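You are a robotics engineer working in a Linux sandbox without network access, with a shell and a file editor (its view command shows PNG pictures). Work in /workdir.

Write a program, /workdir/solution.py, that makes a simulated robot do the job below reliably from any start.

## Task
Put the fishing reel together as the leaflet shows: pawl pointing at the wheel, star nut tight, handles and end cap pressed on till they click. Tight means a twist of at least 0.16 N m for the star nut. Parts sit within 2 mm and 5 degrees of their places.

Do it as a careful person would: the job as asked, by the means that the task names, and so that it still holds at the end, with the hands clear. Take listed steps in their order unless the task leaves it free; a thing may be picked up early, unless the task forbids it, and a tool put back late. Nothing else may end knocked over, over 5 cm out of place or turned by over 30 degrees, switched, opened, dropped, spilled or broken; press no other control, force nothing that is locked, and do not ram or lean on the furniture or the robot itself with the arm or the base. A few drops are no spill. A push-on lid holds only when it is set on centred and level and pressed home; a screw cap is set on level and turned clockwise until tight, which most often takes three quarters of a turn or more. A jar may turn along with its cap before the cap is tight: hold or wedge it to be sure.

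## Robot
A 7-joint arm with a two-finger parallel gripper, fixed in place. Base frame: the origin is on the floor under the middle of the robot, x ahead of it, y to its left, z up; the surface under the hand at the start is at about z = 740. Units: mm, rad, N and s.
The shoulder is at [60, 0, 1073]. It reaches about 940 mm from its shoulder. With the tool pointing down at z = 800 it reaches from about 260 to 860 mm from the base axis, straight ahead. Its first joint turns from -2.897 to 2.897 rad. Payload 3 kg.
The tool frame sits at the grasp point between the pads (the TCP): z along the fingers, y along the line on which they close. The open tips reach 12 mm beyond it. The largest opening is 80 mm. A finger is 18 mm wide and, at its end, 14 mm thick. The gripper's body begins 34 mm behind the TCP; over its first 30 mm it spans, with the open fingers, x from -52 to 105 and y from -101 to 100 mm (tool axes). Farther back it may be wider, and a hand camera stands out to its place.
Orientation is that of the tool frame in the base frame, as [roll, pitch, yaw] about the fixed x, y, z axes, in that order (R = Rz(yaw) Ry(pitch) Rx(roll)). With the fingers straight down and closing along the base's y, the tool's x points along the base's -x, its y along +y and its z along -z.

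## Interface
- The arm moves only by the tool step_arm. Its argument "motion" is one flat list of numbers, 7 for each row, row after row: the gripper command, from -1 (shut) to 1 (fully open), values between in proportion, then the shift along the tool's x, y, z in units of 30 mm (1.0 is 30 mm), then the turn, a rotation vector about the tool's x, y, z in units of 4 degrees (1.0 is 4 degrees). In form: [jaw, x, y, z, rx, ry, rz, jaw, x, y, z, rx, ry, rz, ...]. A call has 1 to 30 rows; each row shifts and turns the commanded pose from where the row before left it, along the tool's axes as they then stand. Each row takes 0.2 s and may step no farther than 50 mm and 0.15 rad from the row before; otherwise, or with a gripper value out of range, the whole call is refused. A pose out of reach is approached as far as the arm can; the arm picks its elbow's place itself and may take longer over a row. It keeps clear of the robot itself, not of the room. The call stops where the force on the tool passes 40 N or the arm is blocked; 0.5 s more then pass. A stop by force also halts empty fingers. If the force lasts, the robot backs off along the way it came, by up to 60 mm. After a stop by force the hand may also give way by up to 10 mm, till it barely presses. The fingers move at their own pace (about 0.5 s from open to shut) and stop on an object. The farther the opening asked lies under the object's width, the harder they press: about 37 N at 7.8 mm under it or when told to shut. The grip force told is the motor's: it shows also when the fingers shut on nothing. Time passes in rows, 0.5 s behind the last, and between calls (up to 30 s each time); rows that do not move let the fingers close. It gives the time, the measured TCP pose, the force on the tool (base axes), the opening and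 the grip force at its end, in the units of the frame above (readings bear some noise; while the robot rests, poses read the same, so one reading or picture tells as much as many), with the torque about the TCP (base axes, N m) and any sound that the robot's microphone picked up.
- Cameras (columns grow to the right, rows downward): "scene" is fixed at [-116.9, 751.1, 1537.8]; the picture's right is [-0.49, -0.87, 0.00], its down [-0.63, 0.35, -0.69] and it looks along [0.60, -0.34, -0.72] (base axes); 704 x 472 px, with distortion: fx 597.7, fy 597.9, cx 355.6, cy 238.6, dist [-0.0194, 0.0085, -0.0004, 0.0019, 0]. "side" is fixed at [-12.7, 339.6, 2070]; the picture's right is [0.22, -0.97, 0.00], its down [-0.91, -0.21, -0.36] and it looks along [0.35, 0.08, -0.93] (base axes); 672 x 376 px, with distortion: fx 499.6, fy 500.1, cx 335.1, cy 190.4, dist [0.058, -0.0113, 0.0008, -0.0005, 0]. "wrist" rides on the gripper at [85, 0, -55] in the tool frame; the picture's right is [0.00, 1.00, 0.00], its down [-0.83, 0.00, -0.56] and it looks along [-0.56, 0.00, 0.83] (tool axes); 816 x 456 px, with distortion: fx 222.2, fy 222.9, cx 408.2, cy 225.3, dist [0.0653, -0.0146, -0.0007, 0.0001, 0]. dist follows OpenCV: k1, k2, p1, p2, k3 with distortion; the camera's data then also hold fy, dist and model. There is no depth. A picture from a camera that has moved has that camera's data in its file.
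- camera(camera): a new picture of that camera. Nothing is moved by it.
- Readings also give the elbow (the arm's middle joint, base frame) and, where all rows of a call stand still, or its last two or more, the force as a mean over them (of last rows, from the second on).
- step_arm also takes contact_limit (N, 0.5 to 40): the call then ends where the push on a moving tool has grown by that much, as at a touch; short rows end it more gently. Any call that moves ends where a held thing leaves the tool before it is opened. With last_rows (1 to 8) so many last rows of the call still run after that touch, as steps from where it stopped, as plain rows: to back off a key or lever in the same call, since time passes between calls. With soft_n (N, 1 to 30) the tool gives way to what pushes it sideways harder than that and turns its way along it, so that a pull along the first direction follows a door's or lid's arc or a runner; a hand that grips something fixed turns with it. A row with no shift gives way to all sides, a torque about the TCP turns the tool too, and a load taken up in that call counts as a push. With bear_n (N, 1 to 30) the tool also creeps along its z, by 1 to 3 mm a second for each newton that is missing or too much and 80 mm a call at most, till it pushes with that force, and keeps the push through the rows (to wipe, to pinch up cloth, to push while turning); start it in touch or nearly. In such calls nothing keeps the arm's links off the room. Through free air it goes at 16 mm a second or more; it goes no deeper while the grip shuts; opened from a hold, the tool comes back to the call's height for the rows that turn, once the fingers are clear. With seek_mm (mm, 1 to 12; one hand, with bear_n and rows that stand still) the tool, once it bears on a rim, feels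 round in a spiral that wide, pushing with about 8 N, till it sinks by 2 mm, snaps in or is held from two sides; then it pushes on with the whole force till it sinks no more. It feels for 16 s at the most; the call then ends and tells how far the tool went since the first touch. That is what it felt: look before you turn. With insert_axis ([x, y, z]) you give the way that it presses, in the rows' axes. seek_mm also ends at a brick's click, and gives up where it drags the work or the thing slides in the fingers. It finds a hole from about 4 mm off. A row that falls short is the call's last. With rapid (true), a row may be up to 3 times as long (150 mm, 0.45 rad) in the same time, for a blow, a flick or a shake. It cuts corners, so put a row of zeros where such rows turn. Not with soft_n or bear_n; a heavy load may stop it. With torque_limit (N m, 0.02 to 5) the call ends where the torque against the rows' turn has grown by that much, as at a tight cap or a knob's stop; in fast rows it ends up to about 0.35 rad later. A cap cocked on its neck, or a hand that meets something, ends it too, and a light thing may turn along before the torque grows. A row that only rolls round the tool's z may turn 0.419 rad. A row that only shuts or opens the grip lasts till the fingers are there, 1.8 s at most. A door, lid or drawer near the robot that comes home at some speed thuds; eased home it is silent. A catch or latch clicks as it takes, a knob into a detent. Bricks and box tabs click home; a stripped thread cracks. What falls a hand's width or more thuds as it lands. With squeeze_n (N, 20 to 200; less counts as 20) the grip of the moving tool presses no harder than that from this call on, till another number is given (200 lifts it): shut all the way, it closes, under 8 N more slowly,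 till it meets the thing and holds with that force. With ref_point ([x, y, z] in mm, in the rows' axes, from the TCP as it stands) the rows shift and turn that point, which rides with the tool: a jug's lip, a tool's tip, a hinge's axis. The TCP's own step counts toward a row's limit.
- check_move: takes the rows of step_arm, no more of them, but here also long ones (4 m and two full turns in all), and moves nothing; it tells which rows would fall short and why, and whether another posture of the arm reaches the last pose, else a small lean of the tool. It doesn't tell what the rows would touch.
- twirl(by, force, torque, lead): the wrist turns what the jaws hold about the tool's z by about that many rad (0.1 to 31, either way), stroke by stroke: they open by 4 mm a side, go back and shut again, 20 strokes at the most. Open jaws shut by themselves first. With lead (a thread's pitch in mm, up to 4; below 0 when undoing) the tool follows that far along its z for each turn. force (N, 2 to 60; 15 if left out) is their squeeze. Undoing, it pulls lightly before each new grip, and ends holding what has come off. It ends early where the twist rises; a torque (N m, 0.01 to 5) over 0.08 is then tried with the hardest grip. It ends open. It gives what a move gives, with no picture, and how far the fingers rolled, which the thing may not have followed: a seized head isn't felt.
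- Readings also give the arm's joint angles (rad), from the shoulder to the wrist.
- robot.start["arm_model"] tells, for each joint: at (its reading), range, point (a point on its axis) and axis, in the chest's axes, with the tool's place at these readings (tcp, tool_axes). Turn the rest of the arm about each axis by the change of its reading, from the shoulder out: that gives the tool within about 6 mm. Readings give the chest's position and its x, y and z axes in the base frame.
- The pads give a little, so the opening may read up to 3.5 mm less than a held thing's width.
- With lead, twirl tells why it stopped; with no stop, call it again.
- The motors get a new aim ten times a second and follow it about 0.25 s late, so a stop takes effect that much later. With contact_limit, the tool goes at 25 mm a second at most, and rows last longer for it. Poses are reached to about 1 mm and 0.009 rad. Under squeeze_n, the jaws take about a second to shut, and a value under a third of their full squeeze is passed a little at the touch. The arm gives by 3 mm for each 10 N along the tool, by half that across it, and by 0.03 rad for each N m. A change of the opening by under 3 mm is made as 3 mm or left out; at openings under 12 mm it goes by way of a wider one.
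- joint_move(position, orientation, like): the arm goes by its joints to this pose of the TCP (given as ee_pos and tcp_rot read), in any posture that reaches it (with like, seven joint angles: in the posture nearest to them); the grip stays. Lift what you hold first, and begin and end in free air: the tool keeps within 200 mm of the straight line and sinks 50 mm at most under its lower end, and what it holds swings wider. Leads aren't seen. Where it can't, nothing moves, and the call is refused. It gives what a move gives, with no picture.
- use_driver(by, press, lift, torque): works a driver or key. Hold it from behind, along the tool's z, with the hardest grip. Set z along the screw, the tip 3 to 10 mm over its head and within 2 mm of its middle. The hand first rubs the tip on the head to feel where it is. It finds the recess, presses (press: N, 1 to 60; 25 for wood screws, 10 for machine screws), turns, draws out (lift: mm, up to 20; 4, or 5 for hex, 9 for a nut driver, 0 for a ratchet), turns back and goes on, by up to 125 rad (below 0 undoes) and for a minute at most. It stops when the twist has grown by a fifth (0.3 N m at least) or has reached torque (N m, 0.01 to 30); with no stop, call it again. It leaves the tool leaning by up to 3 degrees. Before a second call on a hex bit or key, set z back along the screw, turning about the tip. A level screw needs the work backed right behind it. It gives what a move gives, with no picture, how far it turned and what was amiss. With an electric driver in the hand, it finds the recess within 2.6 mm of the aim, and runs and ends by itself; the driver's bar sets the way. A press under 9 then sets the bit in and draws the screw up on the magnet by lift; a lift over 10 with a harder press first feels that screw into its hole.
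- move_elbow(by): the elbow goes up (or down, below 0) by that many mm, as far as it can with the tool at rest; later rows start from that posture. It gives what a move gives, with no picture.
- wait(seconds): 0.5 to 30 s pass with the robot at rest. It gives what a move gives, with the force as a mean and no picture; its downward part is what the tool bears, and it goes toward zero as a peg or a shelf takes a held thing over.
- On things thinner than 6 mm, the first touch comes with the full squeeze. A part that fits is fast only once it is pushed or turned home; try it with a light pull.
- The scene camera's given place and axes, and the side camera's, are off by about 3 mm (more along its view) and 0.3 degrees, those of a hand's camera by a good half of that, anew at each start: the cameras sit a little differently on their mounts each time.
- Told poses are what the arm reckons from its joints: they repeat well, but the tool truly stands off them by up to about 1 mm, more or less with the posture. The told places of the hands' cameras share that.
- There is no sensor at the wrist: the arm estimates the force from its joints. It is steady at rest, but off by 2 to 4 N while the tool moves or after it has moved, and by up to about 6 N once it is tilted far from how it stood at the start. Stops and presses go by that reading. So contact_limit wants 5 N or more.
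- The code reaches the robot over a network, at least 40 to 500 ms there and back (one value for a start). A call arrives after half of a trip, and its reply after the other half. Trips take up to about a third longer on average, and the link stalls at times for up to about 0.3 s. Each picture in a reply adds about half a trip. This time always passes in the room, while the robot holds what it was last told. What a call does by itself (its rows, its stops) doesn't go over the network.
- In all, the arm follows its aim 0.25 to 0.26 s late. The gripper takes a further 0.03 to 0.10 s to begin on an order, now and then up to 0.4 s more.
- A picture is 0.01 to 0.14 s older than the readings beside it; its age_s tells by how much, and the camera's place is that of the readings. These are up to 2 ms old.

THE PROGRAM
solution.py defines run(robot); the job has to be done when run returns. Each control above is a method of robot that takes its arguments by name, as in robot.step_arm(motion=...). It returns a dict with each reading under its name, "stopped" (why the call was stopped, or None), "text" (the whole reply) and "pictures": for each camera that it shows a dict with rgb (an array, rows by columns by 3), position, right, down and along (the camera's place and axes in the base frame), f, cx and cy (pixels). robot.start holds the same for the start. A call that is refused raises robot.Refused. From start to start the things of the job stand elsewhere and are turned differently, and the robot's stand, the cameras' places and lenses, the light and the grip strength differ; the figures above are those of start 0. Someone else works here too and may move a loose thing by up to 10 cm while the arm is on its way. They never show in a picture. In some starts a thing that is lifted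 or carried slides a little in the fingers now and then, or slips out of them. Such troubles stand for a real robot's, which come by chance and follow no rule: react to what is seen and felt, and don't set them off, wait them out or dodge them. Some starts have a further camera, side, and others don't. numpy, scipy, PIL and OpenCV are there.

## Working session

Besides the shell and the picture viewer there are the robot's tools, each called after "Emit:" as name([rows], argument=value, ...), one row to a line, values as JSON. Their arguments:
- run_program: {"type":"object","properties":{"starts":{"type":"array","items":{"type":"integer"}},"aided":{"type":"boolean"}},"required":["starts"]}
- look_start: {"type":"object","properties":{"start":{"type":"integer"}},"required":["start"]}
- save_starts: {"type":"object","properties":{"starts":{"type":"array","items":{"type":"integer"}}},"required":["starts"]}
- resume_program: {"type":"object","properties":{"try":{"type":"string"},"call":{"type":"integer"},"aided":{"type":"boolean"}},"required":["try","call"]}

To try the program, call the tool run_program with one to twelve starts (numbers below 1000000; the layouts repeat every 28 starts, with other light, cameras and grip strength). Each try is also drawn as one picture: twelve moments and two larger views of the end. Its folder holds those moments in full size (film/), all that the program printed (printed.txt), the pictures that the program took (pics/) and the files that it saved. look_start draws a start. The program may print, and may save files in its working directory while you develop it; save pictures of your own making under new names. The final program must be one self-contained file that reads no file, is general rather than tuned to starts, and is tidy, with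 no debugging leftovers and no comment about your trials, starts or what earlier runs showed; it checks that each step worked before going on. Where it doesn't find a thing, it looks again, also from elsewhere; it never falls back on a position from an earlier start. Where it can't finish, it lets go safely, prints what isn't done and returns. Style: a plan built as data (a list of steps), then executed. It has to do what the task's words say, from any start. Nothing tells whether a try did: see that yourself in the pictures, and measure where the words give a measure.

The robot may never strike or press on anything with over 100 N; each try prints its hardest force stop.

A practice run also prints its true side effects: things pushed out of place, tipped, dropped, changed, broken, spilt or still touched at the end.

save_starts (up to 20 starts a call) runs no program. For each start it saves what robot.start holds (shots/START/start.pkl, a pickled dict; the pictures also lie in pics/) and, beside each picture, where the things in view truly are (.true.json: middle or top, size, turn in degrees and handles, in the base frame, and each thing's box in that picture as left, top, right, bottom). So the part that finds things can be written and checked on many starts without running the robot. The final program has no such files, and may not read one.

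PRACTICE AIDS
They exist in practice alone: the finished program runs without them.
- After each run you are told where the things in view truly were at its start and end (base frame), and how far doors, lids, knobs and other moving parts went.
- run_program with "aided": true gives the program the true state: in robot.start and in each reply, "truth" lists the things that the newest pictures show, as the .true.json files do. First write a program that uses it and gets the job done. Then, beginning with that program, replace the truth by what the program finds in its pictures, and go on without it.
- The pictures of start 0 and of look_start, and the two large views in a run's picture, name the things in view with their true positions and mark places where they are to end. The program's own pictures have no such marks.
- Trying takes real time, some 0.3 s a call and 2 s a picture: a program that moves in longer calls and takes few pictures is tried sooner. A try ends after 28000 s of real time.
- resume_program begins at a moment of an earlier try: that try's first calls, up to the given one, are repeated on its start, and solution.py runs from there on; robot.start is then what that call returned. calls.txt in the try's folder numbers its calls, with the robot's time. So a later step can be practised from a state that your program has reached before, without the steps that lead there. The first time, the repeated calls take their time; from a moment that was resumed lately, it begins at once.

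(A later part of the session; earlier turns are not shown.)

```bash
cd /workdir && wc -l src/*.py && cat src/a_head.py src/b_models.py
```

```text
  188 src/a_head.py
  196 src/b_models.py
  218 src/c_vision.py
  145 src/d_arm.py
  226 src/e_bench.py
  173 src/f_moves.py
  366 src/g_job.py
 1512 total
"""Puts the fishing reel together as its leaflet shows.

Every thing has a small solid model. The models serve to find and measure the things in the
pictures of the hand's camera, and to keep the hand clear of them. Lengths are in mm, angles in
degrees. A thing's pose is a 4 x 4 matrix; a pose of the tool is [x, y, z, yaw, tilt].
"""
import functools
import itertools
from dataclasses import dataclass

import cv2
import numpy as np
from scipy.ndimage import maximum_filter
from scipy.spatial import ConvexHull
from scipy.spatial.transform import Rotation

UP = np.array([0.0, 0.0, 1.0])


class Setback(Exception):
    """An attempt went wrong; the step can be tried again."""


# ---------------------------------------------------------------- geometry

def frame(place=(0, 0, 0), yaw=0.0, pitch=0.0):
    pose = np.eye(4)
    pose[:3, :3] = Rotation.from_euler('ZY', [yaw, pitch], degrees=True).as_matrix()
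    pose[:3, 3] = place
    return pose


def tool_frame(pose):
    """Fingers down and the camera on the -x side at yaw 0; a tilt above 0 lowers the camera."""
    return frame(pose[:3], pose[3], -pose[4]) @ np.diag([-1.0, 1.0, -1.0, 1.0])


def apply(pose, points):
    return np.asarray(points, float) @ pose[:3, :3].T + pose[:3, 3]


def heading(vector):
    return np.degrees(np.arctan2(vector[1], vector[0]))


def towards_yaw(yaw):
    return np.array([np.cos(np.radians(yaw)), np.sin(np.radians(yaw)), 0.0])


def lean_of(pose):
    return np.degrees(np.arccos(np.clip(pose[2, 2], -1, 1)))


def wrap(angle, period=360.0):
    return (angle + period / 2) % period - period / 2


def unit(vectors):
    return vectors / (np.linalg.norm(vectors, axis=-1, keepdims=True) + 1e-9)


def circle(radius, count=20, at=(0, 0)):
    turn = np.arange(count) * 2 * np.pi / count
    return np.c_[np.cos(turn), np.sin(turn)] * radius + at


def rectangle(x0, x1, y0, y1):
    return np.array([[x0, y0], [x1, y0], [x1, y1], [x0, y1]], float)


def level(outline, z):
    return np.c_[outline, np.full(len(outline), float(z))]


def lattice(x0, x1, y0, y1, step):
    xs, ys = (np.linspace(a, b, int(round((b - a) / step)) + 1) for a, b in ((x0, x1), (y0, y1)))
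    return np.stack(np.meshgrid(xs, ys, indexing='ij'), -1)


class Shape:
    """Convex solids, the edges that show in a picture, and points of known colour."""

    def __init__(self, spacing=1.2):
        self.spacing = spacing
        self.solids, self.drums, self.paints = [], [], []
        self.points, self.tangents, self.skin = np.zeros((3, 0, 3))

    def line(self, start, end):
        start, end = np.asarray(start, float), np.asarray(end, float)
        count = max(1, int(round(np.linalg.norm(end - start) / self.spacing)))
        points = start + np.outer((np.arange(count) + 0.5) / count, end - start)
        self.points = np.r_[self.points, points]
        self.tangents = np.r_[self.tangents, np.tile(unit(end - start), (count, 1))]
        return self

    def loop(self, corners):
        for start, end in zip(corners, np.roll(corners, -1, 0)):
            self.line(start, end)
        return self

    def rings(self, z, *radii, at=(0, 0)):
        for radius in radii:
            spokes = level(circle(1, max(10, int(2 * np.pi * radius / self.spacing))), 0)
            self.points = np.r_[self.points, spokes * radius + [*at, z]]
            self.tangents = np.r_[self.tangents, np.cross(UP, spokes)]
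        return self

    def solid(self, corners):
        corners = np.asarray(corners, float)
        planes = np.unique(ConvexHull(corners).equations.round(4), axis=0)
        middle = corners.mean(0)
        self.solids.append((planes, middle, np.linalg.norm(corners - middle, axis=1).max()))
        low, high = corners.min(0), corners.max(0)
        grid = np.stack(np.meshgrid(*(np.linspace(a, b, int((b - a) / 10) + 2) for a, b in zip(low, high))), -1)
        grid = grid.reshape(-1, 3)
        depth = (grid @ planes[:, :3].T + planes[:, 3]).max(1)
        self.skin = np.r_[self.skin, corners, grid[(depth < 0.1) & (depth > -7)]]
        return self

    def block(self, outline, bottom, top):
        return self.solid(np.r_[level(outline, bottom), level(outline, top)])

    def drum(self, radius, bottom, top, at=(0, 0), top_radius=None, outlined=True):
        count, top_radius = 32 if radius > 40 else 16, top_radius or radius
        if outlined:
            self.drums.append((np.array([*at, bottom], float), radius, (top_radius - radius) / (top - bottom), top - bottom))
        return self.solid(np.r_[level(circle(radius, count, at), bottom), level(circle(top_radius, count, at), top)])

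    def paint(self, colour, inside, outside=()):
        """The colour shows at the points inside, and not at those outside."""
        self.paints.append((colour, np.asarray(inside, float), np.asarray(outside, float).reshape(-1, 2)))
        return self

    def edges(self, pose, eye):
        """Edge points and their directions in the room, with the outlines of the drums seen from eye."""
        points, tangents = [self.points], [self.tangents]
        local_eye = apply(np.linalg.inv(pose), eye)
        for foot, radius, flare, height in self.drums:
            towards = (local_eye - foot) * [1, 1, 0]
            cosine = (radius + flare * (local_eye - foot)[2]) / (np.linalg.norm(towards) + 1e-9)
            if abs(cosine) < 0.9:
                heights = np.arange(self.spacing / 2, height, self.spacing)
                for side in (-1, 1):
                    spoke = cosine * unit(towards) + side * np.sqrt(1 - cosine ** 2) * np.cross(UP, unit(towards))
                    points.append(foot + radius * spoke + np.outer(heights, UP + flare * spoke))
                    tangents.append(np.tile(unit(UP + flare * spoke), (len(heights), 1)))
        return apply(pose, np.concatenate(points)), np.concatenate(tangents) @ pose[:3, :3].T

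    def entry(self, pose, eye, points, shrink=0.4):
        """How far along each ray from eye (0) to a point (1) the shape begins; infinite where it is missed."""
        inverse = np.linalg.inv(pose)
        rays = (points - eye) @ inverse[:3, :3].T
        eye = apply(inverse, eye) + 0 * rays
        directions = unit(rays)
        first = np.full(len(rays), np.inf)
        for planes, middle, radius in self.solids:
            near = np.linalg.norm(np.cross(middle - eye, directions), axis=1) < radius
            rate = rays[near] @ planes[:, :3].T
            rate[np.abs(rate) < 1e-9] = 1e-9
            meet = -(eye[near] @ planes[:, :3].T + planes[:, 3] + shrink) / rate
            enter = np.where(rate < 0, meet, -np.inf).max(1, initial=0.0)
            leave = np.where(rate > 0, meet, np.inf).min(1, initial=np.inf)
            first[near] = np.minimum(first[near], np.where(enter < leave, enter, np.inf))
        return first

    def gap(self, pose, points, most=40.0):
        """The distance from the shape to the nearest of the points, a little short at its corners."""
        local = apply(np.linalg.inv(pose), points)
        for planes, middle, radius in self.solids:
            near = local[((local - middle) ** 2).sum(1) < (radius + max(most, 0)) ** 2]
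            if len(near):
                most = min(most, (near @ planes[:, :3].T + planes[:, 3]).max(1).min())
        return most


@dataclass(eq=False)
class Thing:
    shape: Shape
    pose: np.ndarray

    @property
    def place(self):
        return self.pose[:3, 3]

    @property
    def yaw(self):
        return heading(self.pose[:3, 0])


# ---------------------------------------------------------------- models

# Colours as (mean, spread) of [log red/green, log blue/green, log green], less the table's.
# Narrow faces have two means: from afar and from close by.
BRASS = (0.64, -0.86, 0.15), (0.16, 0.28, 0.65)
BLACK = (0.35, 0.00, -0.45), (0.12, 0.10, 0.40)
RED = (1.30, -0.12, -0.30), (0.30, 0.14, 0.50)
STEEL = (0.40, -0.04, 0.35), (0.11, 0.13, 0.60)
CREAM = (0.42, -0.11, 0.63), (0.11, 0.13, 0.42)
LEATHER = [(0.68, -0.60, 0.35), (0.77, -0.70, 0.27)], (0.10, 0.14, 0.40)
SEAL = [(0.85, -0.06, 0.05), (1.20, -0.20, -0.28)], (0.25, 0.12, 0.50)
VARNISH = (0.88, -0.42, -0.26), (0.20, 0.20, 0.40)
WOOD = (0.66, -0.44, 0.00), (0.12, 0.14, 0.55)
BLUE = (0.14, 0.18, -0.12), (0.14, 0.07, 0.50)
TABLE = (0.00, 0.00, 0.00), (0.16, 0.10, 0.60)
PAPER = (0.42, -0.16, 0.20), (0.12, 0.14, 0.60)

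TABLE_TOP = 740.0
RIDGES, RIDGE_TOP = (-50, 0, 50), 15.0
SPINDLE_TOP = np.array([0.0, 0.0, 140.0])
PAWL_PIN = np.array([0.0, -41.7, 45.5])
HANDLE_PIN = np.array([54.2, 0.0, 46.5])
CAMERA = np.array([85.0, 0.0, -55.0])


def disc_shape(radius, height, rings, colour, paint_radius, wall_shows=True):
    shape = Shape().drum(radius, 0, height, outlined=wall_shows).rings(height, radius, *rings)
    if wall_shows:
        shape.rings(0, radius)
    return shape.paint(colour, level(circle(paint_radius), height), np.r_[circle(radius + 7), circle(1, 5)])


def wheel_shape():
    shape = Shape().drum(18.5, 0, 9.8, outlined=False).rings(0.3, 19.1).rings(9.8, 18.5, 6)
    return shape.paint(BRASS, level(circle(12), 10), np.r_[circle(26), circle(1, 5)])


def pawl_shape():
    turn = np.radians(np.linspace(69.5, 290.5, 14))
    outline = np.r_[7.15 * np.c_[np.cos(turn), np.sin(turn)], [[20.4, 0]]]
    shape = Shape().drum(7.15, 0, 11.6).block(outline, 0, 11.6)
    shape.loop(level(outline, 11.6)).loop(level(outline, 0)).rings(11.6, 3.45)
    face = [(6, 0), (7, 2), (7, -2), (9, 0), (11, 0), (13, 0), (2, 5), (2, -5)]
    return shape.paint(RED, level(face, 11.6), circle(21, at=(5, 0)))


def nut_shape():
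    shape, outline = Shape().drum(16.1, 0, 12.3, outlined=False).rings(12.3, 5.25), []
    lobe = [(15.4, -4.8), (22.4, -4), (23.9, -2), (23.9, 2), (22.4, 4), (15.4, 4.8), (13.9, 8)]
    for yaw in range(0, 360, 60):
        corners = apply(frame(yaw=yaw), level(lobe, 12.3))
        shape.block(corners[:6, :2], 0, 12.3)
        outline.extend(corners)
    face = np.r_[circle(10.5, 12), circle(19, 6)]
    return shape.loop(np.array(outline)).paint(STEEL, level(face, 12.3), np.r_[circle(31), circle(1, 5)])


def pin_shape(shape, at):
    """Adds one of the spool's pins."""
    return shape.drum(2.8, 28.7, 46, at).rings(46, 2.1, at=at).rings(28.7, 2.8, at=at)


def spool_shape():
    shape = Shape(2.5).drum(70.3, 0, 28.7, outlined=False).drum(20.9, 28.7, 42.9, outlined=False)
    shape.rings(28.7, 70.3).rings(42.9, 20.9, 14.45)
    shape.spacing = 1.2
    for at in (HANDLE_PIN[:2], -HANDLE_PIN[:2]):
        pin_shape(shape, at)
    return shape.paint(VARNISH, level(np.r_[circle(40), circle(63)], 28.7), circle(90))


def handle_shape():
    """The origin is at the mouth of the hole; z points to the head."""
    shape = Shape().drum(10.6, 0, 19).drum(10.6, 19, 27.3, top_radius=11.9).drum(11.9, 27.3, 31, top_radius=8.2)
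    shape.rings(0, 10.4, 3.4).rings(27.3, 11.9).rings(31, 8.2)
    return shape.paint(CREAM, [(0, y, z) for y in (-5, 0, 5) for z in (7, 13, 19, 25)], circle(27))


def cap_shape():
    shape = Shape().drum(8.85, 0, 13.4).drum(8.85, 13.4, 18, top_radius=5)
    shape.rings(0, 8.85).rings(13.4, 8.85).rings(18, 5)
    return shape.paint(BRASS, level(np.r_[circle(4, 6), circle(1.5, 3)], 15), np.r_[circle(15), circle(20)])


def base_shape():
    """The origin is on the table under the spindle; x points to the foot at the back."""
    board = rectangle(-84.8, 100.1, -85.1, 85.1)
    shape = Shape(3).block(board, 0, 28).loop(level(board, 28)).drum(72, 28, 35, outlined=False).rings(35, 72)
    shape.rings(28, 72).block(rectangle(88, 93, -36, 36), 28, 46).block(rectangle(70, 90, -10, 10), 28, 35)
    shape.spacing = 1.2
    shape.drum(9, 35, 39.5, outlined=False).rings(39.5, 9).drum(4.75, 39.5, SPINDLE_TOP[2]).rings(SPINDLE_TOP[2], 4)
    shape.drum(2.5, 35, PAWL_PIN[2], PAWL_PIN[:2], outlined=False)
    for x in (-9.5, 9.5):
        guide = rectangle(x - 1.6, x + 1.6, -50.1, -33.2)
        shape.block(guide, 35, 38.4).loop(level(guide, 38.4))
    wood = [(x, y) for x in (-76, -60, 60, 76, 92) for y in (-62, 62, -78, 78)] + [(-79, 0), (0, 79), (0, -79)]
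    beside = [(x, y) for x in (-70, 0, 90) for y in (-110, 110)]
    return shape.paint(BLUE, level(circle(58), 35)).paint(WOOD, level(wood, 28), beside)


def rack_shape():
    board = rectangle(-30, 30, -80, 80)
    shape = Shape(3).block(board, 0, 7.5).loop(level(board, 7.5))
    for y in RIDGES:
        shape.block(rectangle(-25, 25, y - 3.5, y + 3.5), 7.5, RIDGE_TOP)
    wood = [(x, y) for x in (-22, 0, 22) for y in (-73, -25, 25, 73)]
    beside = [(x, y) for x in (-42, 42) for y in (-60, -20, 20, 60)] + [(0, -90), (0, 90)]
    return shape.paint(WOOD, level(wood, 7.5), beside)


def leaflet_shape():
    """The origin is the middle of the lower edge; the sheet leans back along x."""
    sheet = np.array([[0, -210, 3], [0, 210, 3], [112, 210, 265], [112, -210, 265]], float)
    shape = Shape(6).solid(np.r_[sheet, sheet + [8, 0, 0]]).block(rectangle(0, 190, -210, 210), 0, 4).loop(sheet)
    across = np.linspace(-200, 200, 21)
    before = [(-12, y) for y in across] + [(8, y) for y in (-245, -235, -225, 225, 235, 245)]
    return shape.paint(PAPER, [(x, y, 12) for x in (5, 12) for y in across], before)


@functools.lru_cache(maxsize=None)
def hand_shape(opening):
    """The gripper, its camera and the wrist, in the tool's axes."""
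    shape = Shape()
    for side in (-1, 1):
        tip = [(x, y, z) for x in (-9, 9) for y in (0, 14) for z in (-6, 12)]
        shank = [(x, y, z) for x in (-10.5, 10.5) for y, z in ((8, -6), (15, -5), (26, -21), (26, -34), (11, -34))]
        for corners in (tip, shank):
            shape.solid((np.array(corners, float) + [0, opening / 2, 0]) * [1, side, 1])
    shape.solid(np.r_[level(rectangle(-22, 22, -101, 101), -34), level(rectangle(-32, 32, -102, 102), -62),
                      level(rectangle(-32, 32, -102, 102), -100)])
    return shape


def body_shape():
    """What rides on the hand outside the camera's view."""
    shape = Shape().block(rectangle(-54, -28, -45, 45), -90, -38).drum(62, -265, -100, outlined=False)
    camera = [(x, y, z) for y in (-45, 45) for x, z in ((95, -49), (106, -60), (90, -95), (70, -64))]
    return shape.solid(camera).block(rectangle(30, 90, -30, 30), -125, -75)


def pad_shape(opening):
    """The edges of the two dark pads, on which the hand's camera is calibrated."""
    lines = np.array([[(8.8, 9.43, -4), (8.8, 9.43, 7.5)], [(-7, 8.42, -5.47), (7, 8.42, -5.47)],
                      [(8.8, 1, 9.5), (8.8, 8, 9.5)], [(8.8, 1.5, -5.47), (8.8, 7.5, -5.47)],
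                      [(8.8, 14.39, -3.5), (8.8, 14.39, 7.5)]]) + [0, opening / 2, 0]
    shape = Shape(0.9)
    for start, end in np.r_[lines, lines * [1, -1, 1]]:
        shape.line(start, end)
    return shape


@dataclass(eq=False)
class Kind:
    """A sort of thing. period: the turn after which it looks the same, 0 if it is round.
    width: between the pads. hold: how high over its foot the grasp point belongs.
    tilts: the least, the best and the greatest tilt of the tool against its axis.
    grip_period: the turn from one way of gripping it to the next."""
    name: str
    shape: Shape
    period: float = 0.0
    height: float = 0.0
    width: float = 0.0
    hold: float = 13.0
    tilts: tuple = (-25, 0, 28)
    can_lie: bool = False
    grip_period: float = 15.0

    def yaws(self, step):
        return np.arange(0, self.period or 1, step)

    def middle(self, thing):
        return apply(thing.pose, UP * self.height / 2)

    def stances(self, step):
        """The poses in which it rests on a level surface at the origin, in groups that look alike."""
        on_side = frame((-self.height / 2, 0, self.width / 2 - 0.4), pitch=87.5)
        lying = [[frame(yaw=yaw + half) @ on_side for yaw in np.arange(0, 180, step)] for half in (0, 180)]
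        return [[frame(yaw=yaw) for yaw in self.yaws(step)]] + (lying if self.can_lie else [])


BODY, PIN = body_shape(), pin_shape(Shape(), HANDLE_PIN[:2])
BASE = Kind('reel base', base_shape(), 360)
RACK = Kind('rack', rack_shape(), 180)
LEAFLET = Kind('leaflet', leaflet_shape(), 360)
WHEEL = Kind('click wheel', wheel_shape(), 0, 10, 37)
PAWL = Kind('pawl', pawl_shape(), 360, 12, 14, 19.5, (24, 28, 30), grip_period=360)
BEARING = Kind('bearing', disc_shape(13, 7.7, [10.7, 8.1, 5.5], SEAL, 9.4, False), 0, 8, 26, 14)
SPOOL = Kind('spool', spool_shape(), 180, 43, 42, 46, (-12, 0, 24))
WASHER = Kind('washer', disc_shape(14.9, 3.2, [5.55], LEATHER, 10.5, False), 0, 4, 30, 10)
COLLAR = Kind('collar', disc_shape(16.8, 8.7, [5.7], BLACK, 11.5), 0, 9, 34)
NUT = Kind('star nut', nut_shape(), 60, 13, 44, grip_period=60)
HANDLE = Kind('handle', handle_shape(), 0, 31, 22, 22.5, (-10, 55, 62), can_lie=True)
CAP = Kind('end cap', cap_shape(), 0, 18, 18, 14.5, (-25, 0, 62), can_lie=True)
PARTS = (SPOOL, WHEEL, PAWL, BEARING, WASHER, COLLAR, NUT, HANDLE, CAP)
```

```bash
cd /workdir && cat src/c_vision.py
```

```text
# ---------------------------------------------------------------- pictures

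NO_SHIFT = np.zeros((1, 3))
LIKELY, SURE = 0.3, 0.45


class View:
    """A picture with its camera, and the things that are known to stand in its way."""

    def __init__(self, picture, screens=(), shift=(0, 0, 0), table_tone=(0, 0, 0)):
        self.axes = np.array([picture['right'], picture['down'], picture['along']], float)
        self.eye = np.array(picture['position'], float) + np.dot(shift, self.axes)
        self.focal = np.array([picture['f'], picture.get('fy', picture['f'])])
        self.middle = np.array([picture['cx'], picture['cy']])
        self.distortion = picture.get('dist', [0] * 5)
        self.screens = list(screens)
        image = cv2.GaussianBlur(np.asarray(picture['rgb'], np.float32), (0, 0), 0.6)
        self.size = np.array(image.shape[1::-1])
        across, down = (cv2.Scharr(image, cv2.CV_32F, *way) / 32 for way in ((1, 0), (0, 1)))
        self.slopes = np.dstack([(a * b).mean(2) for a, b in ((across, across), (across, down), (down, down))])
        self.light = cv2.GaussianBlur(image.mean(2), (0, 0), 2.5) + 40
        red, green, blue = np.moveaxis(np.log(image + 8), 2, 0)
        self.tones = np.dstack([red - green, blue - green, green])
        self.table_tone = np.array(table_tone, float)

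    def project(self, points):
        local = (points - self.eye) @ self.axes.T
        depth = np.maximum(local[..., 2], 1e-3)
        x, y = np.clip(local[..., 0] / depth, -2, 2), np.clip(local[..., 1] / depth, -2, 2)
        k1, k2, p1, p2, k3 = self.distortion
        r2 = np.minimum(x * x + y * y, 5.0)
        scale = 1 + r2 * (k1 + r2 * (k2 + r2 * k3))
        bent = np.stack([x * scale + 2 * p1 * x * y + p2 * (r2 + 2 * x * x),
                         y * scale + p1 * (r2 + 2 * y * y) + 2 * p2 * x * y], -1)
        return bent * self.focal + self.middle

    def sees(self, points, screens=()):
        pixels = self.project(points)
        seen = ((pixels > 3) & (pixels < self.size - 4)).all(1) & ((points - self.eye) @ self.axes[2] > 10)
        for thing in (*self.screens, *screens):
            seen[seen] = thing.shape.entry(thing.pose, self.eye, points[seen]) >= 1
        return seen

    @staticmethod
    def sample(image, pixels):
        """Reads an image at a 2-D array of pixel positions."""
        return cv2.remap(image, pixels.astype(np.float32), None, cv2.INTER_LINEAR, borderMode=cv2.BORDER_REPLICATE)

    def find_table_tone(self):
        """The colour of the blue-green table top, to which all other colours are referred."""
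        tones = self.tones[::4, ::4].reshape(-1, 3)
        cloth = tones[(tones[:, 0] < -0.2) & (np.abs(tones[:, 1]) < 0.2)]
        return np.median(cloth if len(cloth) > 100 else tones, axis=0)

    def likeness(self, colour, points):
        """From 0 to 1: how like the colour the picture is at a 2-D array of points."""
        means, spread = colour
        tones = self.sample(self.tones, self.project(points)) - self.table_tone
        return np.exp(-0.5 * np.min([(((tones - mean) / spread) ** 2).sum(-1) for mean in np.atleast_2d(means)], axis=0))

    def contrast(self, pixels, normals):
        """The strength of edges across the normals, in grey values per pixel, and the same from 0 to 1."""
        xx, xy, yy = np.moveaxis(self.sample(self.slopes, pixels), -1, 0)
        nx, ny = normals[..., 0], normals[..., 1]
        power = np.maximum(xx * nx * nx + 2 * xy * nx * ny + yy * ny * ny, 0)
        strength = np.sqrt(power)
        aligned = power / (xx + yy + 1e-6)
        return strength, aligned ** 2 * strength / (strength + 0.03 * self.sample(self.light, pixels))

    def trace(self, thing, screens=()):
        """The thing's visible edge points: in the room, in the picture, their normals there, and px per mm."""
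        points, tangents = thing.shape.edges(thing.pose, self.eye)
        seen = self.sees(points, (thing, *screens))
        points, tangents = points[seen], tangents[seen]
        pixels = self.project(points)
        motion = np.stack([self.project(points + 0.1 * axis) - pixels for axis in np.eye(3)], -1) / 0.1
        along = unit(np.einsum('nij,nj->ni', motion, tangents))
        return points, pixels, np.c_[-along[:, 1], along[:, 0]], motion


def search(shape, poses, shifts, views, screens=()):
    """Tries every pose with every shift and gives the thing whose edges lie best in the views."""
    best_score, best_pose = -1.0, poses[0]
    for pose in poses:
        total, count = np.zeros(len(shifts)), 8.0
        for view in views:
            points, pixels, normals, motion = view.trace(Thing(shape, pose), screens)
            if len(points):
                total += view.contrast(pixels + np.einsum('nij,sj->sni', motion, shifts), normals)[1].sum(1)
                count += len(points)
        if total.max() / count > best_score:
            best_score, best_pose = total.max() / count, frame(shifts[total.argmax()]) @ pose
    return Thing(shape, best_pose)


def nearest_edges(view, pixels, normals, reach):
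    """For each point, how far along its normal the likeliest edge lies (px), and how clear that edge is."""
    steps = np.arange(-reach - 0.5, reach + 0.6, 0.25)
    strength, clearness = view.contrast(pixels[:, None] + steps[:, None] * normals[:, None], normals[:, None])
    strength = cv2.GaussianBlur(strength, (7, 1), 1.5)
    before, here, after = strength[:, :-2], strength[:, 1:-1], strength[:, 2:]
    merit = clearness[:, 1:-1] * ((here > before) & (here >= after))
    rows = np.arange(len(pixels))
    best = (merit * np.sqrt(here) * np.exp(-(steps[1:-1] / reach) ** 2)).argmax(1)
    a, b, c = before[rows, best], here[rows, best], after[rows, best]
    return steps[best + 1] + 0.125 * np.clip((c - a) / (2 * b - a - c + 1e-6), -1, 1), merit[rows, best]


def fit(thing, views, slack, screens=(), axes=np.eye(3), reaches=(3, 3, 2, 1.5, 1.25, 1.25)):
    """Moves the thing onto its edges in the views. slack tells how far it may be off along and about
    the axes. Gives the fitted thing and the share of its edges that were found."""
    scale = np.r_[slack[:3], np.radians(slack[3:])]
    state, pose, support = np.zeros(6), thing.pose, 0.0
    for reach in reaches:
        matrix, pull, found, count = np.eye(6), -state, 0.0, 8.0
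        for view in views:
            points, pixels, normals, motion = view.trace(Thing(thing.shape, pose), screens)
            if len(points):
                offsets, clearness = nearest_edges(view, pixels, normals, reach)
                rates = np.einsum('ni,nij->nj', normals, motion)
                rates = np.c_[rates @ axes, np.cross(points - pose[:3, 3], rates) @ axes] * scale
                weights = 3 * clearness ** 2 / (1 + (offsets / (0.35 * reach)) ** 2)
                matrix += rates.T @ (rates * weights[:, None])
                pull = pull + rates.T @ (weights * offsets)
                found += ((clearness > 0.35) & (np.abs(offsets) < 0.8)).sum()
                count += len(points)
        state = state + np.linalg.solve(matrix, pull)
        pose = thing.pose.copy()
        pose[:3, 3] += axes @ (state * scale)[:3]
        pose[:3, :3] = Rotation.from_rotvec(axes @ (state * scale)[3:]).as_matrix() @ pose[:3, :3]
        support = found / count
    return Thing(thing.shape, pose), support


def colour_match(thing, views, screens=()):
    """From 0 to 1: how well the thing's worst-matching colour agrees with the views."""
    matches = []
    for colour, points, _ in thing.shape.paints:
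        points = apply(thing.pose, points)
        seen = [(view, points[view.sees(points, screens)]) for view in views]
        values = [view.likeness(colour, spots[None])[0] for view, spots in seen if len(spots)]
        matches.append(np.concatenate(values).mean() if values else 0.0)
    return min(matches)


def ground_height(spots, things):
    """The height of whatever is uppermost at the spots."""
    floor = level(spots, TABLE_TOP)
    depth = np.ones(len(floor))
    for thing in things:
        near = np.linalg.norm(spots - thing.place[:2], axis=1) < np.linalg.norm(thing.shape.skin, axis=1).max()
        entry = thing.shape.entry(thing.pose, floor[near] + 300 * UP, floor[near], shrink=0)
        depth[near] = np.minimum(depth[near], entry)
    return TABLE_TOP + 300 * (1 - depth)


class Chart:
    """The table seen from above, put together from several views."""
    CELL = 2.5

    def __init__(self, views, middle, extent, supports=(), screens=()):
        self.views, self.screens = views, (*supports, *screens)
        self.grid = lattice(-extent, extent, -extent, extent, self.CELL) + middle[:2]
        spots, size = self.grid.reshape(-1, 2), self.grid.shape[:2]
        self.ground = maximum_filter(ground_height(spots, supports).reshape(size), 5)
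        coarse = np.dstack([self.grid, self.ground + 12])[::2, ::2]
        masks = [view.sees(coarse.reshape(-1, 3), self.screens).reshape(coarse.shape[:2]) for view in views]
        self.masks = [cv2.resize(mask.astype(np.float32), size[::-1]) for mask in masks]
        cloth = cv2.morphologyEx((self.likeness(TABLE, 0) > 0.4).astype(np.uint8), cv2.MORPH_OPEN, np.ones((9, 9)))
        hull = cv2.convexHull(cv2.findNonZero(cloth if cloth.any() else cloth + 1))
        self.on_table = cv2.fillConvexPoly(np.zeros(size, np.uint8), hull, 1)
        self.table_outline = self.grid[hull[:, 0, 1], hull[:, 0, 0]].astype(np.float32)

    def likeness(self, colour, height):
        points = np.dstack([self.grid, self.ground + height])
        total = sum(view.likeness(colour, points) * mask for view, mask in zip(self.views, self.masks))
        return (total / np.maximum(sum(self.masks), 1)).astype(np.float32)

    def response(self, image, inside, outside):
        """At every cell, the image's mean over the offsets inside less its mean over those outside."""
        reach = int(np.abs(np.r_[inside, outside]).max() / self.CELL) + 2
        kernel = np.zeros((2 * reach + 1,) * 2, np.float32)
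        for offsets, sign in ((inside, 1), (outside, -1)):
            np.add.at(kernel, tuple((offsets / self.CELL + reach).round().astype(int).T), sign / max(len(offsets), 1))
        return cv2.filter2D(image, -1, kernel, borderType=cv2.BORDER_CONSTANT)

    def peaks(self, kind, poses, count):
        """Where the kind's colours show best in one of these poses."""
        images = [self.likeness(colour, apply(poses[0], inside)[:, 2].mean()) for colour, inside, _ in kind.shape.paints]
        best, choice = np.zeros(self.ground.shape), np.zeros(self.ground.shape, int)
        for index, pose in enumerate(poses):
            turn = frame(yaw=heading(pose[:3, 1]) - 90)
            score = np.prod([np.maximum(self.response(image, apply(pose, inside)[:, :2], apply(turn, level(outside, 0))[:, :2]), 0)
                             for image, (_, inside, outside) in zip(images, kind.shape.paints)], axis=0) * self.on_table
            choice[score > best] = index
            best = np.maximum(best, score)
        best **= 1 / len(images)
        cells = np.argwhere((best == maximum_filter(best, 9)) & (best > 0.1))
        cells = sorted(map(tuple, cells), key=lambda cell: -best[cell])[:count]
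        return [(best[cell], frame((*self.grid[cell], self.ground[cell])), poses[choice[cell]]) for cell in cells]

    def find(self, kind, count=3, stances=None):
        """The likeliest sightings of a kind of thing, as (score, thing), best first."""
        found = []
        shifts = level(lattice(-7.5, 7.5, -7.5, 7.5, 1.5).reshape(-1, 2), 0)
        for poses in stances or kind.stances(6 if kind.period == 180 or kind is BASE else 15):
            for strength, spot, stance in self.peaks(kind, poses, count + 1):
                nearby = poses if kind in PARTS else [frame(yaw=turn) @ stance for turn in np.arange(-4.5, 5, 1.5)]
                thing = search(kind.shape, [spot @ pose for pose in nearby], shifts, self.views, self.screens)
                thing, support = fit(thing, self.views, (3, 3, kind in PARTS, 0, 0, 5), self.screens)
                found.append((np.sqrt(strength * support), thing))
        best = []
        for score, thing in sorted(found, key=lambda sighting: -sighting[0]):
            if all(np.linalg.norm(kind.middle(thing) - kind.middle(other)) > 18 for _, other in best):
                best.append((score, thing))
        return best[:count]
```

```bash
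cd /workdir && cat src/d_arm.py src/e_bench.py
```

```text
# ---------------------------------------------------------------- the arm

LIGHT_TOUCH, FIRM_PUSH = 6.0, 34.0


def between(start, goal, stride, turn):
    """Tool poses in even steps from start, which is left out, to goal."""
    change = goal - start
    count = int(max(np.linalg.norm(change[:3]) / stride, np.abs(change[3:]).max() / turn)) + 1
    return [start + change * step / count for step in range(1, count + 1)]


def lifted(pose, by):
    return pose + [0, 0, by, 0, 0]


def tool_pose(point, spot, yaw, tilt):
    """The tool's pose that brings a point, given in the tool's axes, to a spot in the room."""
    return np.r_[spot - apply(tool_frame([0, 0, 0, yaw, tilt]), point), yaw, tilt]


class Arm:
    """Moves the tool, always from its measured pose. load is the held thing, in the tool's axes."""
    YAW_RANGE = (-108, 198)
    FULL_STRETCH = 700.0

    def __init__(self, robot):
        self.robot, self.reading = robot, robot.start
        self.shoulder = np.add(robot.start['chest position'], robot.start['arm_model']['point'][0])
        self.opening, self.load, self.snapped = 80.0, None, False

    @property
    def place(self):
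        return np.array(self.reading['ee_pos'], float)

    @property
    def tool(self):
        tool = frame(self.place)
        tool[:3, :3] = Rotation.from_euler('xyz', self.reading['tcp_rot']).as_matrix()
        return tool

    @property
    def pose(self):
        """The yaw counts whole turns, as the last joint does."""
        tool = self.tool
        rough_yaw = heading(self.place) - np.degrees(self.reading['joint angles'][6])
        yaw = rough_yaw + wrap(heading(tool[:3, 1]) - 90 - rough_yaw)
        return np.r_[self.place, yaw, heading([-tool[2, 2], tool[:3, 2] @ towards_yaw(yaw)])]

    @property
    def width(self):
        return self.reading['gripper_width']

    @property
    def force(self):
        return np.array(self.reading.get('mean force', self.reading['contact_force']), float)

    @property
    def held(self):
        return Thing(self.load.shape, self.tool @ self.load.pose)

    @property
    def kind(self):
        return next(kind for kind in PARTS if kind.shape is self.load.shape)

    def stretch(self, pose):
        """How far the wrist is from the shoulder in this pose."""
        tool = tool_frame(pose)
        hand = apply(tool, [0, 0, -207]) - self.shoulder
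        return np.hypot(hand @ tool[:3, 2], np.linalg.norm(np.cross(hand, tool[:3, 2])) - 88)

    def yaws_at(self, spot, yaws):
        """Those of the yaws, give or take whole turns, that the last joint allows over a spot."""
        least, most = heading(spot) + np.array(self.YAW_RANGE)
        return [yaw for yaw in least + (np.asarray(yaws) - least) % 360 if yaw <= most]

    def rows(self, frames, stride=45.0, turn=8.0):
        rows, last = [], self.tool
        for goal in frames:
            shift = goal[:3, 3] - last[:3, 3]
            spin = Rotation.from_matrix(last[:3, :3].T @ goal[:3, :3]).as_rotvec()
            count = int(max(np.linalg.norm(shift) / stride, np.degrees(np.linalg.norm(spin)) / turn)) + 1
            for done in np.arange(count) / count:
                axes = last[:3, :3] @ Rotation.from_rotvec(spin * done).as_matrix()
                rows.append([self.opening / 40 - 1, *(shift @ axes / count / 30), *(np.degrees(spin) / count / 4)])
            last = goal
        return rows

    def frames(self, poses):
        corners = [self.pose, *poses]
        return [tool_frame(pose) for start, goal in zip(corners, poses) for pose in between(start, goal, 1000, 31)]

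    def take_in(self, reading):
        """Notes a reply; tells whether the call ran to its end."""
        self.reading = reading
        self.snapped |= any(line.startswith('heard') and ('snap' in line or 'click' in line)
                            for line in reading['text'].splitlines())
        if self.load and self.width < 6:
            self.load = None
            raise Setback('the part slipped out of the fingers')
        return not reading['stopped'] and 'out of reach' not in reading['text']

    def send(self, rows, **options):
        return all(self.take_in(self.robot.step_arm(motion=np.ravel(rows[at:at + 30]).tolist(), **options))
                   for at in range(0, len(rows), 30))

    def can_follow(self, poses):
        rows = self.rows(self.frames(poses), 1000, 45)
        return len(rows) <= 30 and 'every row is in reach' in self.robot.check_move(motion=np.ravel(rows).tolist())['text']

    def follow(self, poses, stride=45.0):
        if not self.send(self.rows(self.frames(poses), stride)):
            raise Setback('the arm was stopped on its way')

    def shift(self, by, stride=20.0, **options):
        return self.send(self.rows([frame(by) @ self.tool], stride), **options)

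    def settle(self, pose, within=0.4):
        """Goes straight to a pose nearby, and takes up what the joints' friction leaves."""
        for _ in range(6):
            miss = pose - self.pose
            if np.hypot(*miss[:2]) < within and abs(miss[2]) < 0.8 and np.abs(miss[3:]).max() < 0.8:
                break
            self.follow([self.pose + miss * (1.0 if np.abs(miss).max() > 2 else 0.7)], stride=15)

    def seek(self):
        """From a touch, feels round for a hole and sinks into it with a light push."""
        self.send(self.rows([self.tool]) * 3, bear_n=LIGHT_TOUCH, seek_mm=4, insert_axis=(-UP @ self.tool[:3, :3]).tolist())

    def draw(self, way):
        """Moves sideways with a light push downward."""
        self.send(self.rows([frame(way) @ self.tool], 3), bear_n=LIGHT_TOUCH, insert_axis=(-UP @ self.tool[:3, :3]).tolist())

    def grip(self, opening):
        self.opening, self.load = min(opening, 80.0), None
        return self.send(self.rows([self.tool]))

    def twirl(self, **options):
        self.take_in(self.robot.twirl(**options))
        self.opening = self.width
        return self.reading['stopped'] or ''

    def picture(self):
        return self.robot.camera(camera='wrist')['pictures']['wrist']

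# ---------------------------------------------------------------- the bench

class Bench:
    """What is known to be on the table. The poses of the mounted parts are in the base's axes."""

    def __init__(self):
        self.base = self.rack = self.leaflet = self.table_outline = None
        self.loose = {kind: [] for kind in PARTS}
        self.mounted = {}

    def on_reel(self, step):
        return Thing(step.part.shape, self.base.pose @ self.mounted[step])

    def mount(self, step, thing):
        self.mounted[step] = np.linalg.inv(self.base.pose) @ thing.pose

    def seated(self, step):
        """Notes that the step's part is home."""
        self.mount(step, Thing(step.part.shape, frame(self.seat(step), self.on_reel(step).yaw)))

    def fixed(self, but=None):
        return [self.base, self.rack, self.leaflet, *(self.on_reel(step) for step in self.mounted if step is not but)]

    def things(self, but=None):
        loose = [thing for things in self.loose.values() for thing in things if thing is not but]
        return self.fixed(but) + loose

    def cloud(self, but=None):
        return np.concatenate([apply(thing.pose, thing.shape.skin) for thing in self.things(but)])

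    def note(self, kind, thing):
        """A loose part has been measured: it takes the place of all that was sighted there."""
        for other, things in self.loose.items():
            things[:] = [old for old in things if np.linalg.norm(other.middle(old) - kind.middle(thing)) > 16]
        self.loose[kind].insert(0, thing)

    def is_free(self, kind, thing):
        """Whether a sighting can be of a loose part rather than of one on the reel."""
        return all(np.linalg.norm((kind.middle(thing) - self.on_reel(step).place)[:2]) > 16 for step in self.mounted)

    def post(self, step):
        """The top of the spindle or pin that the step's part goes on."""
        if step.post == 'spindle':
            return apply(self.base.pose, SPINDLE_TOP)
        if step.post == 'pawl pin':
            return apply(self.base.pose, PAWL_PIN)
        spool = next(pose for mounted, pose in self.mounted.items() if mounted.part is SPOOL)
        right, left = sorted(apply(spool, [HANDLE_PIN, HANDLE_PIN * [-1, 1, 1]]), key=lambda pin: pin[1])
        return apply(self.base.pose, left if step.post == 'left pin' else right)

    def seat(self, step):
        """Where the foot of the step's part belongs."""
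        return np.r_[self.post(step)[:2], TABLE_TOP + step.seat]

    def ridges(self):
        return [self.rack.pose @ frame((0, y, RIDGE_TOP)) for y in RIDGES]

    def rests(self, kind, spot):
        """The planes on which a part near a spot may rest: level ones, and slopes off the rack's ridges."""
        heights = ground_height(spot[:2] + circle(9, 12), self.fixed())
        planes = [frame((*spot[:2], height)) for height in np.unique([heights.min(), heights.max()])]
        for ridge in self.ridges():
            along, across, _ = apply(np.linalg.inv(ridge), spot)
            if abs(along) < 40 and abs(across) < 25 and kind.height < 10:
                planes += [ridge @ frame((along, 3.5 * side, 0), 90 * side, lean) for side in (-1, 1) for lean in (21, 29)]
        return planes

    def bears(self, kind, thing):
        """Whether a part in this pose neither floats nor cuts into what is under it."""
        if lean_of(thing.pose) > 60:
            return True
        underside = apply(thing.pose, level(np.r_[circle(4.5, 12), circle(0.35 * kind.width, 12)], 0))
        gaps = underside[:, 2] - ground_height(underside[:, :2], self.fixed())
        return gaps.min() > -2.5 and gaps[:12].min() < 3.0

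    def clearance(self, pose, opening, cloud, load=None, floor=-np.inf):
        """The gap between the hand, with its load, and the table's things; the fingers may come down to floor."""
        tool, hand = tool_frame(pose), hand_shape(round(opening))
        gap = min(BODY.gap(tool, cloud), hand.gap(tool, cloud[cloud[:, 2] > floor]),
                  apply(tool, BODY.skin)[:, 2].min() - TABLE_TOP)
        if floor < TABLE_TOP:
            gap = min(gap, apply(tool, hand.skin)[:, 2].min() - TABLE_TOP)
        if load:
            gap = min(gap, load.shape.gap(tool @ load.pose, cloud), apply(tool @ load.pose, load.shape.skin)[:, 2].min() - TABLE_TOP)
        return gap

    def hides(self, pose, spot):
        """Whether a spot is out of the camera's sight from this pose of the tool."""
        eye = apply(tool_frame(pose), CAMERA)
        return any(thing.shape.entry(thing.pose, eye, spot[None])[0] < 1 for thing in self.fixed())

    def room(self, spots, but=None):
        """How far each spot is from the table's edge and from its things, the high ones counting as nearer."""
        cloud = self.cloud(but)
        return np.array([min(np.min(np.linalg.norm(cloud[:, :2] - spot[:2], axis=1) - np.minimum(cloud[:, 2] - TABLE_TOP, 50)),
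                             cv2.pointPolygonTest(self.table_outline, tuple(spot[:2]), True)) for spot in spots])

    def free_spots(self, near):
        """Spots on the table with room for the hand all round, the nearest first."""
        spots = lattice(-700, 700, -700, 700, 25).reshape(-1, 2)
        spots = spots[np.abs(np.linalg.norm(spots, axis=1) - 520) < 130]
        cost = np.linalg.norm(spots - near[:2], axis=1) - 10 * np.minimum(self.room(spots), 70)
        return level(spots[np.argsort(cost)], TABLE_TOP)


# ---------------------------------------------------------------- seeing

class Eye:
    """Finds and measures things with the hand's camera."""

    def __init__(self, arm, bench):
        self.arm, self.bench = arm, bench
        self.shift, self.table_tone = np.zeros(3), np.zeros(3)

    def look(self):
        hand = Thing(hand_shape(round(self.arm.width)), self.arm.tool)
        return View(self.arm.picture(), [hand], self.shift, self.table_tone)

    def calibrate(self):
        """Finds where the camera truly sits from the open fingers in its picture."""
        view, tool = View(self.arm.picture()), self.arm.tool
        shifts = np.array(list(itertools.product(np.arange(-5.6, 5.7, 0.7), repeat=3)))
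        pads, support = fit(search(pad_shape(self.arm.width), [tool], shifts, [view]), [view], (5, 5, 5, 0, 0, 0))
        if support < 0.5:
            raise Setback('the fingers are not seen')
        self.shift, self.table_tone = view.axes @ (tool[:3, 3] - pads.place), view.find_table_tone()

    def find_fixtures(self, views, middle):
        """Finds the base, the rack and the leaflet behind them; tells whether all were seen."""
        bench, chart = self.bench, Chart(views, middle, 600)
        bases, racks = ([thing for score, thing in chart.find(kind, 1) if score > LIKELY] for kind in (BASE, RACK))
        if not (bases and racks):
            return False
        facing = [[frame(yaw=bases[0].yaw + turn) for turn in range(-30, 31, 5)]]
        for _, leaflet in chart.find(LEAFLET, 4, facing):
            if 100 < apply(np.linalg.inv(bases[0].pose), leaflet.place)[0] < 330:
                sideways = np.outer(np.arange(-80, 81, 1.5), leaflet.pose[:3, 1])
                bench.leaflet = fit(search(LEAFLET.shape, [leaflet.pose], sideways, views), views, (3, 3, 0, 0, 0, 1))[0]
                bench.base, bench.rack, bench.table_outline = bases[0], racks[0], chart.table_outline
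                return True
        return False

    def chart(self, views, middle, extent):
        base, rack, leaflet, *mounted = self.bench.fixed()
        return Chart(views, middle, extent, [base, rack, *mounted], [leaflet])

    def refit(self, thing, view, screens):
        """A thing that stands level, measured anew; None where it is not seen."""
        shifts = level(lattice(-3, 3, -3, 3, 0.75).reshape(-1, 2), 0)
        thing = search(thing.shape, [thing.pose], shifts, [view], screens)
        thing, support = fit(thing, [view], (1.5, 1.5, 0, 0, 0, 1.5), screens)
        return thing if support > 0.3 else None

    def refit_reel(self, view, hiding=()):
        """Measures the base anew, and the spool's turn wherever one of its pins shows plainly."""
        bench = self.bench
        bench.base = self.refit(bench.base, view, [*bench.fixed()[1:], *hiding]) or bench.base
        for step in [step for step in bench.mounted if step.part is SPOOL]:
            screens, spool = [*bench.fixed(step), *hiding], bench.on_reel(step)
            pin = search(PIN, [spool.pose @ frame(yaw=turn) for turn in np.arange(0, 360, 1.5)], NO_SHIFT, [view], screens)
            pin, support = fit(pin, [view], (0.15, 0.15, 0, 0, 0, 2), screens)
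            if support > 0.56:
                bench.mount(step, Thing(spool.shape, spool.pose @ frame(yaw=wrap(pin.yaw - spool.yaw, 180))))

    def measure(self, kind, spot, view):
        """The part that rests near a spot, as (score, thing)."""
        screens, best = self.bench.fixed(), (0.0, None)
        wide, narrow = (level(lattice(-reach, reach, -reach, reach, 1).reshape(-1, 2), 0) for reach in (12, 1))
        for plane in self.bench.rests(kind, spot):
            axes = plane[:3, :3]
            for coarse, fine in zip(kind.stances(15), kind.stances(3)):
                thing = search(kind.shape, [plane @ pose for pose in coarse], wide @ axes.T, [view], screens)
                origin = plane.copy()
                origin[:3, 3] = kind.middle(thing) - axes @ kind.middle(Thing(kind.shape, fine[0])) if kind.can_lie else thing.place
                thing = search(kind.shape, [origin @ pose for pose in fine], narrow @ axes.T, [view], screens)
                rocking = 4 if lean_of(plane) > 5 else 0.1
                thing, support = fit(thing, [view], (2, 2, 0.03, 0.1, rocking, 5), screens, axes)
                score = support * min(1.0, colour_match(thing, [view], screens) / 0.35)
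                if score > best[0] and self.bench.bears(kind, thing):
                    best = score, thing
        return best

    def locate(self, kind, guess):
        """A part of this kind at the guess or else not far from it; None if there is none."""
        bench, view, spot = self.bench, self.look(), kind.middle(guess)
        if np.linalg.norm(spot - bench.rack.place) < 120:
            bench.rack = self.refit(bench.rack, view, bench.things(bench.rack)[2:]) or bench.rack
        score, thing = self.measure(kind, spot, view)
        if score < SURE:
            for _, other in self.chart([view], spot, 150).find(kind, 2):
                if bench.is_free(kind, other):
                    score, thing = max((score, thing), self.measure(kind, kind.middle(other), view), key=lambda pair: pair[0])
        return thing if score > 0.38 else None

    def measure_load(self, view):
        """Measures how the held part lies between the fingers: much as it was taken, unless it has plainly slid."""
        tool, held, kind = self.arm.tool, self.arm.held, self.arm.kind
        axes = np.c_[unit(tool[:3, 0] * [1, 1, 0]), tool[:3, 1], UP]
        turned = [held.pose @ frame(yaw=turn) for turn in (range(-21, 22, 3) if kind.period > 90 else [0])]
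        thing = search(kind.shape, turned, lattice(-2, 2, -1.5, 1, 0.5).reshape(-1, 2) @ axes.T[::2], [view])
        thing, support = fit(thing, [view], (1, 0.3, 0.3, 0, 0.3, 2), (), axes)
        if support < SURE:
            rocked = [tool @ frame(pitch=pitch) @ self.arm.load.pose for pitch in range(-16, 17, 4)]
            slid = search(kind.shape, rocked, lattice(-6, 6, -9, 3, 0.75).reshape(-1, 2) @ axes.T[::2], [view])
            slid, slid_support = fit(slid, [view], (1, 0.3, 1, 0, 3, 2), (), axes)
            if slid_support > support + 0.25:
                thing, support = slid, slid_support
        if support < 0.2:
            raise Setback('the part is not seen between the fingers')
        self.arm.load = Thing(kind.shape, np.linalg.inv(tool) @ thing.pose)

    def inspect(self, step):
        """The step's part as it sits on its post; None if it is not there."""
        bench, kind, view = self.bench, step.part, self.look()
        bench.mounted.pop(step, None)
        self.refit_reel(view)
        seat, screens = bench.seat(step), bench.fixed()
        heights = np.arange(0, bench.post(step)[2] - seat[2] + 3, 6)
        shifts = lattice(-2, 2, -3, 3, 0.5).reshape(-1, 2) @ [view.axes[0], UP]
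        poses = [frame(seat + UP * height, yaw) for height in heights for yaw in kind.yaws(3)]
        thing, support = fit(search(kind.shape, poses, shifts, [view], screens), [view], (0.2, 0.2, 2, 1, 1, 5), screens)
        if support * min(1.0, colour_match(thing, [view], screens) / 0.35) < LIKELY:
            return None
        bench.mount(step, thing)
        return thing
```

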